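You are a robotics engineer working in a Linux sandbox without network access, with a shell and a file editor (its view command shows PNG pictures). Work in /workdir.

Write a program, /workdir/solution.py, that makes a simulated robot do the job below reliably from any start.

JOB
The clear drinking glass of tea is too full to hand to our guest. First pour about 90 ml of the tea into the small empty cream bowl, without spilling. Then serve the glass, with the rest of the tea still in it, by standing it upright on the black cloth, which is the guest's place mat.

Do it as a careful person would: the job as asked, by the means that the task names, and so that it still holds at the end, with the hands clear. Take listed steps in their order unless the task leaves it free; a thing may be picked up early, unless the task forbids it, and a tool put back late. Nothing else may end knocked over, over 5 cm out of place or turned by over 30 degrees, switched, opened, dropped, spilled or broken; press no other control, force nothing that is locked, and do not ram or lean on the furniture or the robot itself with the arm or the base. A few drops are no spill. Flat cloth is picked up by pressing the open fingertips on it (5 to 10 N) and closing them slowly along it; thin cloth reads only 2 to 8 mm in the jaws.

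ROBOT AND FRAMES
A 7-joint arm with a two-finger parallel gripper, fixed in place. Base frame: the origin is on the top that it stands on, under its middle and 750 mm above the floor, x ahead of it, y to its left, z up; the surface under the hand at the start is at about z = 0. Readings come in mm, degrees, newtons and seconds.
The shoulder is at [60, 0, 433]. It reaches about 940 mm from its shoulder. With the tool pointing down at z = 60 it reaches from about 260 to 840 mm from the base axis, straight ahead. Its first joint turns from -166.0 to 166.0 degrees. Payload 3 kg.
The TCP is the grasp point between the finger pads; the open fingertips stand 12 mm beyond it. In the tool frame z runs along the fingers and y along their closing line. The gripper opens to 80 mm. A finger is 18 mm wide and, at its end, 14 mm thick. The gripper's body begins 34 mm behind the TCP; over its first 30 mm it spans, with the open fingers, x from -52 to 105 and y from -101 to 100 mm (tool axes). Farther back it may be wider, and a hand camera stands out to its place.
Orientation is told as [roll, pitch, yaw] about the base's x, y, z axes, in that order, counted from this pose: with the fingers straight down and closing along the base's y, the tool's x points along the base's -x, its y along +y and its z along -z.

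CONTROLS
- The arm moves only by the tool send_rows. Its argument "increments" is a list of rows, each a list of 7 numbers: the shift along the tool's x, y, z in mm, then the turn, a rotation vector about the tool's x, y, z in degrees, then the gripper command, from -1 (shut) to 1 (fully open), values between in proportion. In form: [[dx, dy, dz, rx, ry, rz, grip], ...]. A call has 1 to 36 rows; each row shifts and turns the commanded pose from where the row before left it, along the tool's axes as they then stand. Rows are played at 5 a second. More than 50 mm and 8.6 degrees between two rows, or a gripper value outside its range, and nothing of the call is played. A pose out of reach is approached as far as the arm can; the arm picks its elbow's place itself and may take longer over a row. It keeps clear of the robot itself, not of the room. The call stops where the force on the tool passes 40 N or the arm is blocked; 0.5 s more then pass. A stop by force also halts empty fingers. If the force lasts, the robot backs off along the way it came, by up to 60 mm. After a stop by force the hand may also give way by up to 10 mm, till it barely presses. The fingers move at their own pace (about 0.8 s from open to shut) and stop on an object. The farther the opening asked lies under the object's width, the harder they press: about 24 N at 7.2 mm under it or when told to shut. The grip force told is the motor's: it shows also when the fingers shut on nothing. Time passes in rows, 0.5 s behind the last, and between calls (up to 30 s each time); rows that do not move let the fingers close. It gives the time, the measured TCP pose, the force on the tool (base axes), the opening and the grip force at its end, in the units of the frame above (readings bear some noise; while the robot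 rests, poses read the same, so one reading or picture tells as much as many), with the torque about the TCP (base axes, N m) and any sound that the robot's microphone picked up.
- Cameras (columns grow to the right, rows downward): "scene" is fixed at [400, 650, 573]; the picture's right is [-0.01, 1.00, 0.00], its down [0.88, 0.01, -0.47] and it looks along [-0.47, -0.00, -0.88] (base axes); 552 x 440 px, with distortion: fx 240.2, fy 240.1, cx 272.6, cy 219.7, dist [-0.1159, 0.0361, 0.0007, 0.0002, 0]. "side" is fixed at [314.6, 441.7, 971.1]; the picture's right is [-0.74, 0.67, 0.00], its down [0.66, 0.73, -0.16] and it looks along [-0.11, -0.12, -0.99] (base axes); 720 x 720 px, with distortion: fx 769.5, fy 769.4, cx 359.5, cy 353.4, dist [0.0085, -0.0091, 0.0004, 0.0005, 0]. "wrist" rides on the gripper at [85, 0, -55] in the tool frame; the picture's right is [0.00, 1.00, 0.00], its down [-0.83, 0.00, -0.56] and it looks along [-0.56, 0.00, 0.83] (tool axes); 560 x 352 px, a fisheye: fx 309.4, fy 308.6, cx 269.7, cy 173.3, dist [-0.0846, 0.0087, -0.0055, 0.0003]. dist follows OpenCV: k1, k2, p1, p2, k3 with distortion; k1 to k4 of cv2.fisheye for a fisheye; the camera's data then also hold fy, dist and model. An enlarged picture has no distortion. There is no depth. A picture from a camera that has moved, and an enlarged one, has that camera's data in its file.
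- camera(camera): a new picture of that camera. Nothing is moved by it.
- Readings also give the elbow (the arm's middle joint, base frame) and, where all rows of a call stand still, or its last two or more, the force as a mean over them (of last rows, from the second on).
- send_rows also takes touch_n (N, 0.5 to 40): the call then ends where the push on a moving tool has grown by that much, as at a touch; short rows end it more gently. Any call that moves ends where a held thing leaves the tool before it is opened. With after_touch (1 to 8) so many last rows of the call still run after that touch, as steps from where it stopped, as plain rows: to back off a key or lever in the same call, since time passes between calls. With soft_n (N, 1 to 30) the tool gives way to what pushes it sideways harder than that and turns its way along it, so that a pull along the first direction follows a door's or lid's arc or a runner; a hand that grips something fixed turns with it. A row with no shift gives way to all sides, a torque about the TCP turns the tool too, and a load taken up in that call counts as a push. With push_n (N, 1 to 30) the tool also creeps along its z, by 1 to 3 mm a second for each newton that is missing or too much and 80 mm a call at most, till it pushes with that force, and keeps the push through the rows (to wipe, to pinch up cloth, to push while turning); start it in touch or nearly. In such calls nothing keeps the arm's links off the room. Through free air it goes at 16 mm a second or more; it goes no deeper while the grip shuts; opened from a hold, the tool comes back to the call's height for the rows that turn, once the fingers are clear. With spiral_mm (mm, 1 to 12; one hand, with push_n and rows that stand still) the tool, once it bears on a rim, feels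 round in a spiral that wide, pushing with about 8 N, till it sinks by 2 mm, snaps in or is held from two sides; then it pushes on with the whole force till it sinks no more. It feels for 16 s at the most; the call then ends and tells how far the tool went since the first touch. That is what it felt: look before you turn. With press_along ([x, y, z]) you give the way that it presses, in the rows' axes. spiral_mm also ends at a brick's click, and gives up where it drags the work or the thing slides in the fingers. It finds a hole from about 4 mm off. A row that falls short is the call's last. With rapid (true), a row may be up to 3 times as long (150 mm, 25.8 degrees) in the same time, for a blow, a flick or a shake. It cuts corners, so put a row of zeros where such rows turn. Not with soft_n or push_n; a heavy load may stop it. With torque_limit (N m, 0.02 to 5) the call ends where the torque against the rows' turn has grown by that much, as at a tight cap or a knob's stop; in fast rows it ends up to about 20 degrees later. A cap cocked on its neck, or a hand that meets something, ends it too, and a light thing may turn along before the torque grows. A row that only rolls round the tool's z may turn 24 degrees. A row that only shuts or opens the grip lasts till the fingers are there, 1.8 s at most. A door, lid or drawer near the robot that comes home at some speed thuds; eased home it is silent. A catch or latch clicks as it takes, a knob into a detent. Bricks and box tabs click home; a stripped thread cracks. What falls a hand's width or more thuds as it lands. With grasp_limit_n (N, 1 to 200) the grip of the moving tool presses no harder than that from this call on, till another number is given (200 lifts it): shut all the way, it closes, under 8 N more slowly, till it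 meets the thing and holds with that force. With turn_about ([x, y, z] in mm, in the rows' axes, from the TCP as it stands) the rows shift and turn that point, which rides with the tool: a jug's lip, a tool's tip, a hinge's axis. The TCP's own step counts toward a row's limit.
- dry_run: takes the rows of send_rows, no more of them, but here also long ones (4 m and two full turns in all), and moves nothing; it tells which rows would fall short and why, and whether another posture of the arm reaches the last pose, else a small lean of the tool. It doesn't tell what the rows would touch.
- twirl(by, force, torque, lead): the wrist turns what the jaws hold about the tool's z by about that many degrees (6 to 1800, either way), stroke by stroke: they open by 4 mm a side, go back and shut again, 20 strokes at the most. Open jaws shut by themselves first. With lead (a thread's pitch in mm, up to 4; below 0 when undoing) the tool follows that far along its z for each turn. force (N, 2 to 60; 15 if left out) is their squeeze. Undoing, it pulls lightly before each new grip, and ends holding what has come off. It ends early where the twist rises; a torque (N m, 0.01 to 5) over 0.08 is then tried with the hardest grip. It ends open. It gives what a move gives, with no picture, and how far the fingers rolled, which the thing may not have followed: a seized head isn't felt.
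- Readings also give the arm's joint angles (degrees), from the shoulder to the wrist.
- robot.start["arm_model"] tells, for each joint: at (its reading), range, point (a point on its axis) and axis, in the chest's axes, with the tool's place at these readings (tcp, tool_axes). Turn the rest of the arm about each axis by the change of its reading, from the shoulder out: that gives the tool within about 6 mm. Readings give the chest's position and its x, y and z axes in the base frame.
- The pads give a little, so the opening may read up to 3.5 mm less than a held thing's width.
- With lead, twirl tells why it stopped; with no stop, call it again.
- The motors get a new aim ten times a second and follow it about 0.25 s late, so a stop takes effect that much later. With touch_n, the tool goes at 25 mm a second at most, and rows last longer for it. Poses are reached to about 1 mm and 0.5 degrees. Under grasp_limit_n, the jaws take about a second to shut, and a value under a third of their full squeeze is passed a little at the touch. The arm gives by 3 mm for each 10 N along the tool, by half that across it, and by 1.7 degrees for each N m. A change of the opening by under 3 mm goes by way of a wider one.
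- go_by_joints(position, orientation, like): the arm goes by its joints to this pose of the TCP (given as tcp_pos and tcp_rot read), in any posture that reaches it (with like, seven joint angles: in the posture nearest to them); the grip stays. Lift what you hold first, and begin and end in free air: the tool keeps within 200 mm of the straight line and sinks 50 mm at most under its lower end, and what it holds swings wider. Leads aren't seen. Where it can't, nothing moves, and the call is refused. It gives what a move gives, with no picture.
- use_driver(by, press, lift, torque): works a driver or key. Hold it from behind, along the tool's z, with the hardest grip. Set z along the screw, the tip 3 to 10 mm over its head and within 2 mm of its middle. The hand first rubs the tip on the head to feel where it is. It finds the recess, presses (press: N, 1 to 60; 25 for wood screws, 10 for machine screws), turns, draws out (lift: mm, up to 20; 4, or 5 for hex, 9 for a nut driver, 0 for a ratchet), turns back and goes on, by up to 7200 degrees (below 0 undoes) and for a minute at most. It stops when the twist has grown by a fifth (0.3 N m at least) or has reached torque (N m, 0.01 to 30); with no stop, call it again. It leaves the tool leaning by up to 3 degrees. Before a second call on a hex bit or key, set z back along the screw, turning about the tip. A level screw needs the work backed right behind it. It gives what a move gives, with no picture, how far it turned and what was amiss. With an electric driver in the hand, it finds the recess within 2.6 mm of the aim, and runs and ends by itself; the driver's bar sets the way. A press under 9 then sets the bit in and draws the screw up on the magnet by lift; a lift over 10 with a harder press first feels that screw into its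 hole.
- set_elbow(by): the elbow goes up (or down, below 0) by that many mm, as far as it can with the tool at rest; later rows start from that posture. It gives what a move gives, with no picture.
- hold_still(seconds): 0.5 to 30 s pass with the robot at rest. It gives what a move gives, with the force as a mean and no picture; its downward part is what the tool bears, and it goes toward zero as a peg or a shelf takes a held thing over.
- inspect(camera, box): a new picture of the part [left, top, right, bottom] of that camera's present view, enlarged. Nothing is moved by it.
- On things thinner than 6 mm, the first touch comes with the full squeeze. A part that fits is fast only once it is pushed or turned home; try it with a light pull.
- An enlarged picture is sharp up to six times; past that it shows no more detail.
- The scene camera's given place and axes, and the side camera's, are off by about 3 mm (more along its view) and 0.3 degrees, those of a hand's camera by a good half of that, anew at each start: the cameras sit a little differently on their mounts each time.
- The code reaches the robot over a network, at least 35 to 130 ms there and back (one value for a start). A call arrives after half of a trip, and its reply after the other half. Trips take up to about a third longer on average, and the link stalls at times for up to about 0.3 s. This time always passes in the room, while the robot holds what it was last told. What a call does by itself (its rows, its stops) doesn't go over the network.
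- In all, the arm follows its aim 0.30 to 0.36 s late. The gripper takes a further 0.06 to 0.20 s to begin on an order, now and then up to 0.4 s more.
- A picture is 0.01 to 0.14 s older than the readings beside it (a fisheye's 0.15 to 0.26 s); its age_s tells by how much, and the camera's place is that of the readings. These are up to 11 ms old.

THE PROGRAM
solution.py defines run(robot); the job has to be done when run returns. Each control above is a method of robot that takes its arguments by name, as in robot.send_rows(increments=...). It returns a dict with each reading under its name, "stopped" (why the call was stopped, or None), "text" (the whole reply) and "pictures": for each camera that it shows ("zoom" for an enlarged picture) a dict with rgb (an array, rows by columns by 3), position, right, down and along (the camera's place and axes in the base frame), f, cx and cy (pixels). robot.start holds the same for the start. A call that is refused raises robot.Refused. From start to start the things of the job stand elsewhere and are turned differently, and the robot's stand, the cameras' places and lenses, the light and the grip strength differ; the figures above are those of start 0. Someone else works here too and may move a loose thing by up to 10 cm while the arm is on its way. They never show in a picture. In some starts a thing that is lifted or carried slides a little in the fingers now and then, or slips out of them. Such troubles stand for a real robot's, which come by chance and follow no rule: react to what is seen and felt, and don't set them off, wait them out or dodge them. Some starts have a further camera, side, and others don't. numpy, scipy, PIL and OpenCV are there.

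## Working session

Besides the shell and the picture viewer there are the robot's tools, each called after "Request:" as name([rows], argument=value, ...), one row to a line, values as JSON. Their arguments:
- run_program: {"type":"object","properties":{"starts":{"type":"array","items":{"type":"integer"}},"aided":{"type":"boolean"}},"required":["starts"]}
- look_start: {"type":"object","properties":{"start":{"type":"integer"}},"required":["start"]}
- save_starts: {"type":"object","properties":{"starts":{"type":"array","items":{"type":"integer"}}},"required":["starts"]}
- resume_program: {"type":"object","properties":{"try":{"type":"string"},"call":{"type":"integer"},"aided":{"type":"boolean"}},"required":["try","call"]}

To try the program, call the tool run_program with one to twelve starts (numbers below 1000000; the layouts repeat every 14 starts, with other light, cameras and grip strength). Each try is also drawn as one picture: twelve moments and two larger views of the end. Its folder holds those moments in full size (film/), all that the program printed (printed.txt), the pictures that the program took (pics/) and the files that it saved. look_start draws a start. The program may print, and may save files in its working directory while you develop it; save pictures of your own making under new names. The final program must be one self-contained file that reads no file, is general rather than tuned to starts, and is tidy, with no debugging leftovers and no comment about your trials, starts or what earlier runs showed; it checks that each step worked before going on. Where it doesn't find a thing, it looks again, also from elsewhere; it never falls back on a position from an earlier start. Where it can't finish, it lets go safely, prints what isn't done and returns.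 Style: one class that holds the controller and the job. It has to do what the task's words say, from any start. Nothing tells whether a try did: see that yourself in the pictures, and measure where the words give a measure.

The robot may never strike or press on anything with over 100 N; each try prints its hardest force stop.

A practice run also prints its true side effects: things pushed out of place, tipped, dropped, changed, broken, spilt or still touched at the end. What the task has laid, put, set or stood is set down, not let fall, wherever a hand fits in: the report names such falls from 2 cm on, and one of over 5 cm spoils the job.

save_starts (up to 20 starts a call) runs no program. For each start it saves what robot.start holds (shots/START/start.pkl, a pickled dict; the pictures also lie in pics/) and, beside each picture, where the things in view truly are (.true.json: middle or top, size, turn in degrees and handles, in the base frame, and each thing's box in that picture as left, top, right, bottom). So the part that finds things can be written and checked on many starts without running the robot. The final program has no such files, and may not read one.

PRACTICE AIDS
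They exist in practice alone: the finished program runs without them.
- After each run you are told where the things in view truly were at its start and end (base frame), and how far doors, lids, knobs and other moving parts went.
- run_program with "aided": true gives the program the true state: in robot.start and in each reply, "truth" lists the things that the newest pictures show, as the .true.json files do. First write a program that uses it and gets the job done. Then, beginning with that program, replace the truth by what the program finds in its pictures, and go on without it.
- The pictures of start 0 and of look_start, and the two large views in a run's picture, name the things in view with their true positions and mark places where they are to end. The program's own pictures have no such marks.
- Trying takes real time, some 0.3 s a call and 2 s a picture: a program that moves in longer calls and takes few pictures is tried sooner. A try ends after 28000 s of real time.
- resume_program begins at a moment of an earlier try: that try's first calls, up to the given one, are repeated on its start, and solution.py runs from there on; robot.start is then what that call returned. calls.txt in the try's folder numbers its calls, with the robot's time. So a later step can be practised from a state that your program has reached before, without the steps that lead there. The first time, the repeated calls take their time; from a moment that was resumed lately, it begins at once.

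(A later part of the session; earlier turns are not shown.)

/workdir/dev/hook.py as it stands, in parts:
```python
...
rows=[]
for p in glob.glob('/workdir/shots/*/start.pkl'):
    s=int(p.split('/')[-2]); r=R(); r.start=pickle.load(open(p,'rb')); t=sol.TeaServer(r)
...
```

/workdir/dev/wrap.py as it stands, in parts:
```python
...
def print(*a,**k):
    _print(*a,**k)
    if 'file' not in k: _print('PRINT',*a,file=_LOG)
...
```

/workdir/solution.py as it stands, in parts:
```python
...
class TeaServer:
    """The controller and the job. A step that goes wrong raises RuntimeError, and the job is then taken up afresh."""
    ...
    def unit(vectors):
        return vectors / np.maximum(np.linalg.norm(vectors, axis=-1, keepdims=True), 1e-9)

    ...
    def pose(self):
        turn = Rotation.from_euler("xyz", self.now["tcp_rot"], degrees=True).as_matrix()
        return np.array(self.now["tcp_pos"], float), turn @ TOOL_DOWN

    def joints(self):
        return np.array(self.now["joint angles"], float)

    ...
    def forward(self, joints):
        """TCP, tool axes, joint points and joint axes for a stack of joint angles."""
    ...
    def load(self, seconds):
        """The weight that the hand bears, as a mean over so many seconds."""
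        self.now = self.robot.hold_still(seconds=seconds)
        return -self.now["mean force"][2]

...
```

View /workdir/dev/m5.png

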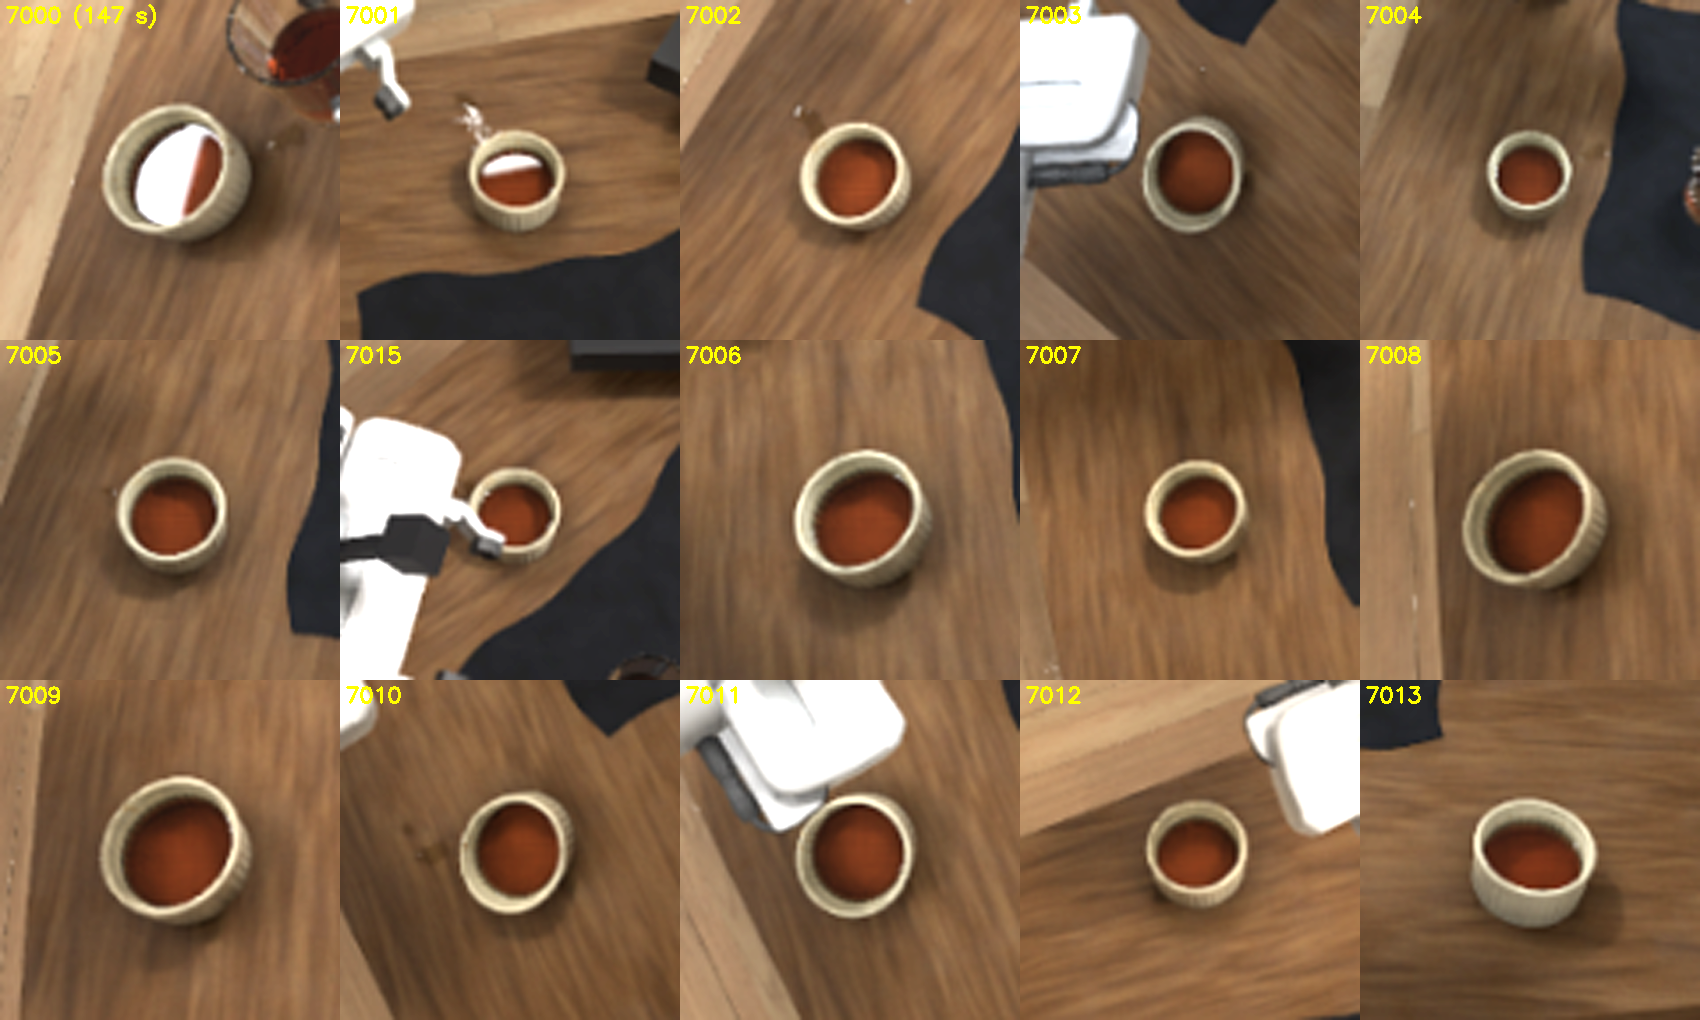

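```bash
cd /workdir; cmp solution.py runs/039_start7013/solution.py && cmp solution.py runs/038_start7000/solution.py && echo "same file as tried"; grep -nE "open\(|pickle|imwrite|imread|truth|^class |^def |^import|^from" solution.py; grep -niE "trial|earlier run|start [0-9]|debug|todo" solution.py; python3 -m pyflakes solution.py 2>/dev/null; for s in 038_start7002 038_start7004 038_start7005 039_start7011; do echo "== $s"; awk '{printf "%s ", substr($4,1,4)}' runs/$s/calls.txt; echo; done
```

```text
same file as tried
6:import warnings
8:import cv2
9:import numpy as np
10:from scipy import ndimage
11:from scipy.spatial.transform import Rotation
17:class TeaServer:
1153:def run(robot):
== 038_start7002
send send send send came came came insp insp go_b came came came insp insp go_b came insp send came send came send came send send came send came hold came send send came send came send came send came send send send came hold came came came came send send came send came send came send send send send came came came insp 
== 038_start7004
send send send send came came came insp insp go_b came came came insp insp go_b came insp send came send came send came send send came send came hold came send send came send came send came send came send send send came hold came came came came send send came send came send came send send send send came came came insp 
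== 038_start7005
came came came insp insp go_b came came came insp insp go_b came insp send came send came send came send send came send came hold came send send came send came send came send came send send send came hold came came came came send send came send came send came send send send send came came came insp 
== 039_start7011
send send send send came came came insp insp go_b came came came insp insp go_b came insp send came send came send came send send came send came hold came send send came send came send came send came send send send came hold came hold came came came came send send came send came send came send send send send came came came insp insp 
```

```bash
cd /workdir; python3 - <<'E'
import pickle,glob,numpy as np,importlib.util,cv2
spec=importlib.util.spec_from_file_location('sol','solution.py'); sol=importlib.util.module_from_spec(spec); spec.loader.exec_module(sol)
class R: pass
n=0
for f in sorted(glob.glob('shots/*/start.pkl')):
    r=R(); r.start=pickle.load(open(f,'rb')); t=sol.TeaServer(r); n+=1
    elbow,wrist=t.forward(t.joints())[2][3:5,:2]
    fa,post=t.unit(wrist-elbow),t.POST[:2]-elbow
    a,b=fa@post,fa@[post[1],-post[0]]
    if 0<a<450 and b<110: print(f,round(a),round(b),np.round(t.pose()[0]),'TRIG' if b<80 else '')
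print(n)
rows=[]
for s in ('038_start7002','038_start7004','039_start7011'):
    fs=sorted(glob.glob(f'runs/{s}/film/*.png'))[:4]
    row=[]
    for f in fs:
        im=cv2.resize(cv2.imread(f),(448,280)); cv2.putText(im,s[-4:]+' '+f.split('/')[-1],(5,22),0,0.7,(0,255,255),2); row.append(im)
    rows.append(np.hstack(row))
cv2.imwrite('dev/m6.png',np.vstack(rows))
E
for s in 038_start7002 038_start7004 039_start7011; do head -5 runs/$s/calls.txt | tr '\n' ';'; echo; done
```

```text
shots/1407/start.pkl 271 35 [-89. 324. 277.] TRIG
shots/2275/start.pkl 84 105 [-199.  502.  288.] 
141
1 7.4 s send_rows;2 12.2 s send_rows;3 17.4 s send_rows;4 23.1 s send_rows;5 23.2 s camera;
1 7.4 s send_rows;2 12.1 s send_rows;3 17.3 s send_rows;4 23.1 s send_rows;5 23.2 s camera;
1 7.4 s send_rows;2 12.2 s send_rows;3 17.3 s send_rows;4 23.1 s send_rows;5 23.2 s camera;
```

View /workdir/dev/m6.png

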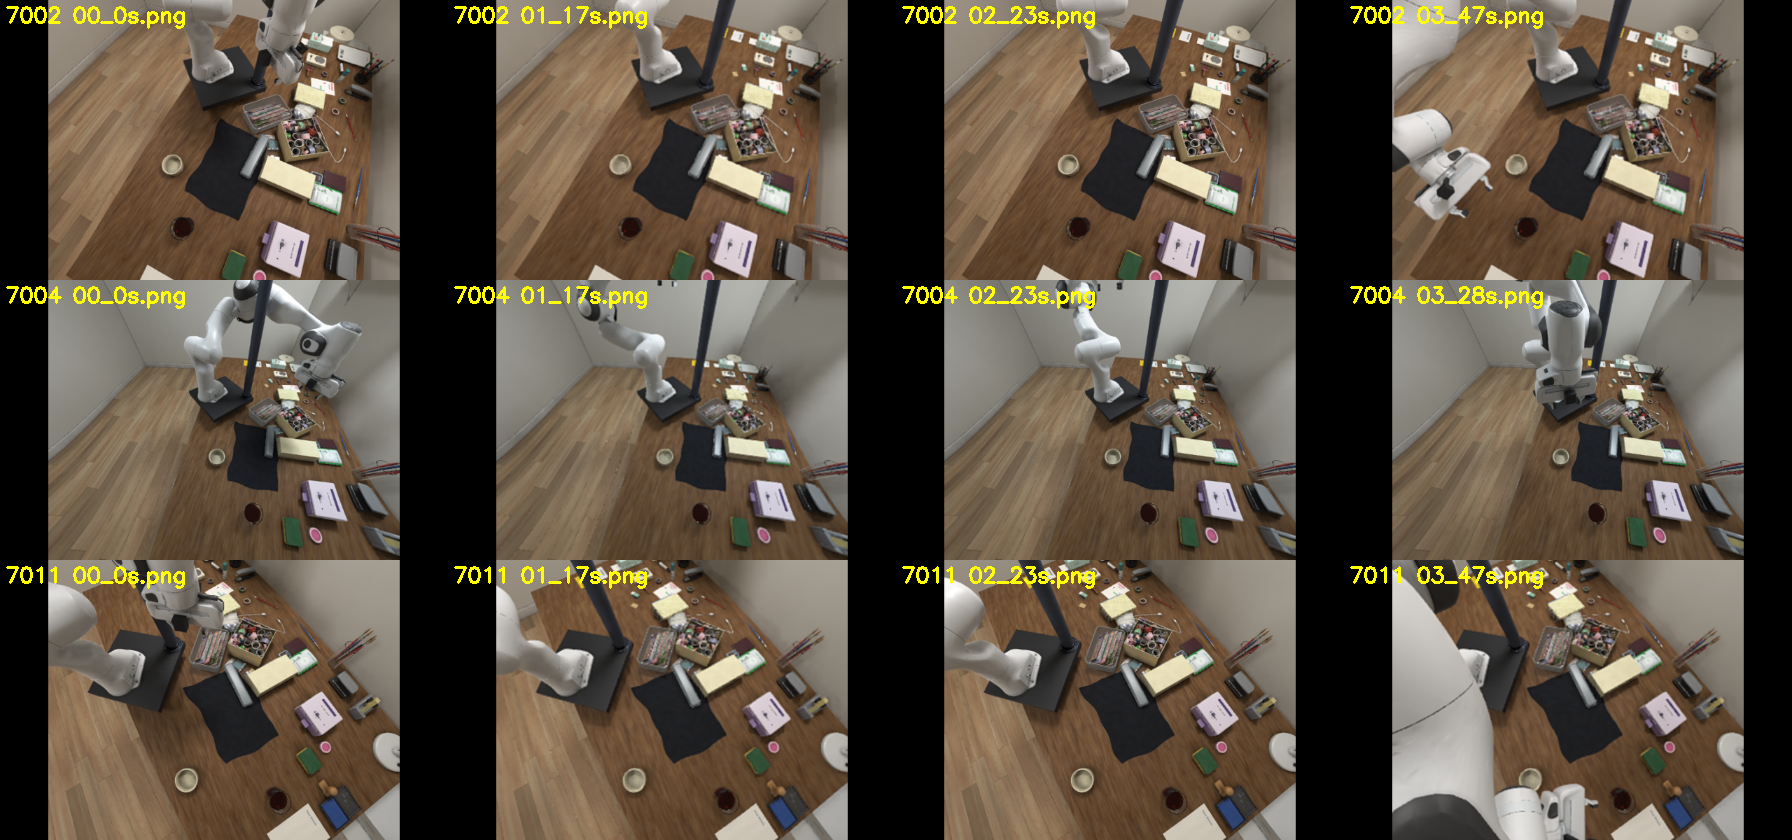

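Request:
save_starts(starts=[7002,7004,7011,7016,7018,7021,7025,7030,7032,7035,7039,7044,7046,7049,7053,7058,7060,7063,7067,7072])

```text
shots/7002: start.pkl, pics/000_scene.true.json, pics/000_wrist.true.json, pics/000_side.true.json
shots/7004: start.pkl, pics/000_scene.true.json, pics/000_wrist.true.json, pics/000_side.true.json
shots/7011: start.pkl, pics/000_scene.true.json, pics/000_wrist.true.json, pics/000_side.true.json
shots/7016: start.pkl, pics/000_scene.true.json, pics/000_wrist.true.json, pics/000_side.true.json
shots/7018: start.pkl, pics/000_scene.true.json, pics/000_wrist.true.json, pics/000_side.true.json
shots/7021: start.pkl, pics/000_scene.true.json, pics/000_wrist.true.json, pics/000_side.true.json
shots/7025: start.pkl, pics/000_scene.true.json, pics/000_wrist.true.json, pics/000_side.true.json
shots/7030: start.pkl, pics/000_scene.true.json, pics/000_wrist.true.json, pics/000_side.true.json
shots/7032: start.pkl, pics/000_scene.true.json, pics/000_wrist.true.json, pics/000_side.true.json
shots/7035: start.pkl, pics/000_scene.true.json, pics/000_wrist.true.json, pics/000_side.true.json
shots/7039: start.pkl, pics/000_scene.true.json, pics/000_wrist.true.json, pics/000_side.true.json
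shots/7044: start.pkl, pics/000_scene.true.json, pics/000_wrist.true.json, pics/000_side.true.json
shots/7046: start.pkl, pics/000_scene.true.json, pics/000_wrist.true.json, pics/000_side.true.json
shots/7049: start.pkl, pics/000_scene.true.json, pics/000_wrist.true.json, pics/000_side.true.json
shots/7053: start.pkl, pics/000_scene.true.json, pics/000_wrist.true.json, pics/000_side.true.json
shots/7058: start.pkl, pics/000_scene.true.json, pics/000_wrist.true.json, pics/000_side.true.json
shots/7060: start.pkl, pics/000_scene.true.json, pics/000_wrist.true.json, pics/000_side.true.json
shots/7063: start.pkl, pics/000_scene.true.json, pics/000_wrist.true.json, pics/000_side.true.json
shots/7067: start.pkl, pics/000_scene.true.json, pics/000_wrist.true.json, pics/000_side.true.json
shots/7072: start.pkl, pics/000_scene.true.json, pics/000_wrist.true.json, pics/000_side.true.json
```

Request:
save_starts(starts=[31337,48211,59002,73419,88123,104729,150001,199999,250013,314159,377777,420420,499979,555551,618033,707106,777773,866025,912345,999983])

```text
shots/31337: start.pkl, pics/000_scene.true.json, pics/000_wrist.true.json, pics/000_side.true.json
shots/48211: start.pkl, pics/000_scene.true.json, pics/000_wrist.true.json, pics/000_side.true.json
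shots/59002: start.pkl, pics/000_scene.true.json, pics/000_wrist.true.json, pics/000_side.true.json
shots/73419: start.pkl, pics/000_scene.true.json, pics/000_wrist.true.json, pics/000_side.true.json
shots/88123: start.pkl, pics/000_scene.true.json, pics/000_wrist.true.json, pics/000_side.true.json
shots/104729: start.pkl, pics/000_scene.true.json, pics/000_wrist.true.json, pics/000_side.true.json
shots/150001: start.pkl, pics/000_scene.true.json, pics/000_wrist.true.json, pics/000_side.true.json
shots/199999: start.pkl, pics/000_scene.true.json, pics/000_wrist.true.json, pics/000_side.true.json
shots/250013: start.pkl, pics/000_scene.true.json, pics/000_wrist.true.json, pics/000_side.true.json
shots/314159: start.pkl, pics/000_scene.true.json, pics/000_wrist.true.json, pics/000_side.true.json
shots/377777: start.pkl, pics/000_scene.true.json, pics/000_wrist.true.json, pics/000_side.true.json
shots/420420: start.pkl, pics/000_scene.true.json, pics/000_wrist.true.json, pics/000_side.true.json
shots/499979: start.pkl, pics/000_scene.true.json, pics/000_wrist.true.json, pics/000_side.true.json
shots/555551: start.pkl, pics/000_scene.true.json, pics/000_wrist.true.json, pics/000_side.true.json
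shots/618033: start.pkl, pics/000_scene.true.json, pics/000_wrist.true.json, pics/000_side.true.json
shots/707106: start.pkl, pics/000_scene.true.json, pics/000_wrist.true.json, pics/000_side.true.json
shots/777773: start.pkl, pics/000_scene.true.json, pics/000_wrist.true.json, pics/000_side.true.json
shots/866025: start.pkl, pics/000_scene.true.json, pics/000_wrist.true.json, pics/000_side.true.json
shots/912345: start.pkl, pics/000_scene.true.json, pics/000_wrist.true.json, pics/000_side.true.json
shots/999983: start.pkl, pics/000_scene.true.json, pics/000_wrist.true.json, pics/000_side.true.json
```

```bash
cd /workdir; python3 - <<'E'
import pickle,glob,numpy as np,importlib.util,cv2
spec=importlib.util.spec_from_file_location('sol','solution.py'); sol=importlib.util.module_from_spec(spec); spec.loader.exec_module(sol)
class R: pass
out=[]
for f in sorted(glob.glob('shots/*/start.pkl')):
    r=R(); r.start=pickle.load(open(f,'rb')); t=sol.TeaServer(r)
    elbow,wrist=t.forward(t.joints())[2][3:5,:2]
    fa,post=t.unit(wrist-elbow),t.POST[:2]-elbow
    a,b=fa@post,fa@[post[1],-post[0]]
    out.append((b,a,int(f.split('/')[1]),np.round(t.pose()[0]).tolist(),np.round(elbow).tolist(),np.round(t.joints()).tolist()))
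print(len(out))
for b,a,s,p,e,q in sorted(out)[:22]: print(s,s%14,round(a),round(b),p,e,q,'TRIG' if 0<a<450 and b<80 else '')
E
```

```text
181
2001 13 -270 -143 [219.0, -406.0, 308.0] [74.0, -37.0] [-68.0, -8.0, -0.0, 148.0, -0.0, 40.0, -68.0] 
83 13 -313 -128 [267.0, -441.0, 324.0] [91.0, -67.0] [-64.0, -2.0, -0.0, 138.0, 0.0, 44.0, -65.0] 
55 13 -221 -62 [305.0, -292.0, 346.0] [32.0, 33.0] [-50.0, -22.0, -0.0, 156.0, -0.0, 47.0, -50.0] 
7004 4 120 -58 [-242.0, 505.0, 333.0] [-202.0, 36.0] [10.0, -51.0, 98.0, 113.0, 55.0, 70.0, 87.0] TRIG
13 13 -217 -19 [337.0, -237.0, 336.0] [19.0, 35.0] [-41.0, -24.0, 0.0, 159.0, 0.0, 45.0, -41.0] 
866025 13 -305 0 [407.0, -264.0, 316.0] [85.0, -21.0] [-35.0, -9.0, -2.0, 148.0, -0.0, 41.0, -37.0] 
1407 7 271 35 [-89.0, 324.0, 277.0] [-150.0, -111.0] [48.0, -49.0, 75.0, 158.0, 60.0, 57.0, 73.0] TRIG
7011 11 297 46 [-86.0, 325.0, 341.0] [-132.0, -137.0] [54.0, -52.0, 62.0, 156.0, 50.0, 66.0, 77.0] TRIG
7002 2 297 46 [-86.0, 325.0, 342.0] [-133.0, -137.0] [53.0, -52.0, 62.0, 156.0, 50.0, 66.0, 76.0] TRIG
97 13 -312 86 [467.0, -133.0, 278.0] [112.0, -17.0] [-18.0, -5.0, 0.0, 151.0, 0.0, 34.0, -18.0] 
2275 7 84 105 [-199.0, 502.0, 288.0] [-27.0, 130.0] [132.0, 14.0, -15.0, 123.0, 5.0, 43.0, 114.0] 
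9 9 103 113 [-184.0, 489.0, 299.0] [-12.0, 117.0] [130.0, 10.0, -13.0, 127.0, 3.0, 43.0, 114.0] 
2083 11 165 115 [-158.0, 458.0, 364.0] [13.0, 56.0] [56.0, -4.0, 59.0, 132.0, 4.0, 51.0, 112.0] 
23 9 160 119 [-174.0, 452.0, 339.0] [21.0, 75.0] [114.0, 0.0, 3.0, 133.0, 0.0, 47.0, 117.0] 
2247 7 93 119 [-182.0, 527.0, 343.0] [-12.0, 123.0] [128.0, 11.0, -14.0, 118.0, 4.0, 51.0, 112.0] 
25 11 174 121 [-143.0, 405.0, 290.0] [27.0, 59.0] [106.0, -3.0, 10.0, 146.0, 1.0, 37.0, 116.0] 
7035 7 188 121 [-149.0, 412.0, 318.0] [35.0, 49.0] [118.0, -5.0, -1.0, 143.0, -0.0, 42.0, 117.0] 
50 8 159 123 [-95.0, 453.0, 347.0] [-2.0, 35.0] [50.0, -10.0, 59.0, 138.0, 12.0, 48.0, 100.0] 
38 10 184 123 [-70.0, 409.0, 325.0] [-5.0, 2.0] [63.0, -15.0, 45.0, 148.0, 16.0, 44.0, 96.0] 
7063 7 174 123 [-97.0, 442.0, 356.0] [4.0, 23.0] [63.0, -11.0, 47.0, 139.0, 11.0, 49.0, 102.0] 
2401 7 162 124 [-142.0, 413.0, 281.0] [25.0, 71.0] [103.0, -1.0, 13.0, 144.0, 0.0, 36.0, 116.0] 
32 4 164 125 [-46.0, 394.0, 286.0] [-17.0, 11.0] [52.0, -15.0, 55.0, 153.0, 21.0, 38.0, 90.0] 
```

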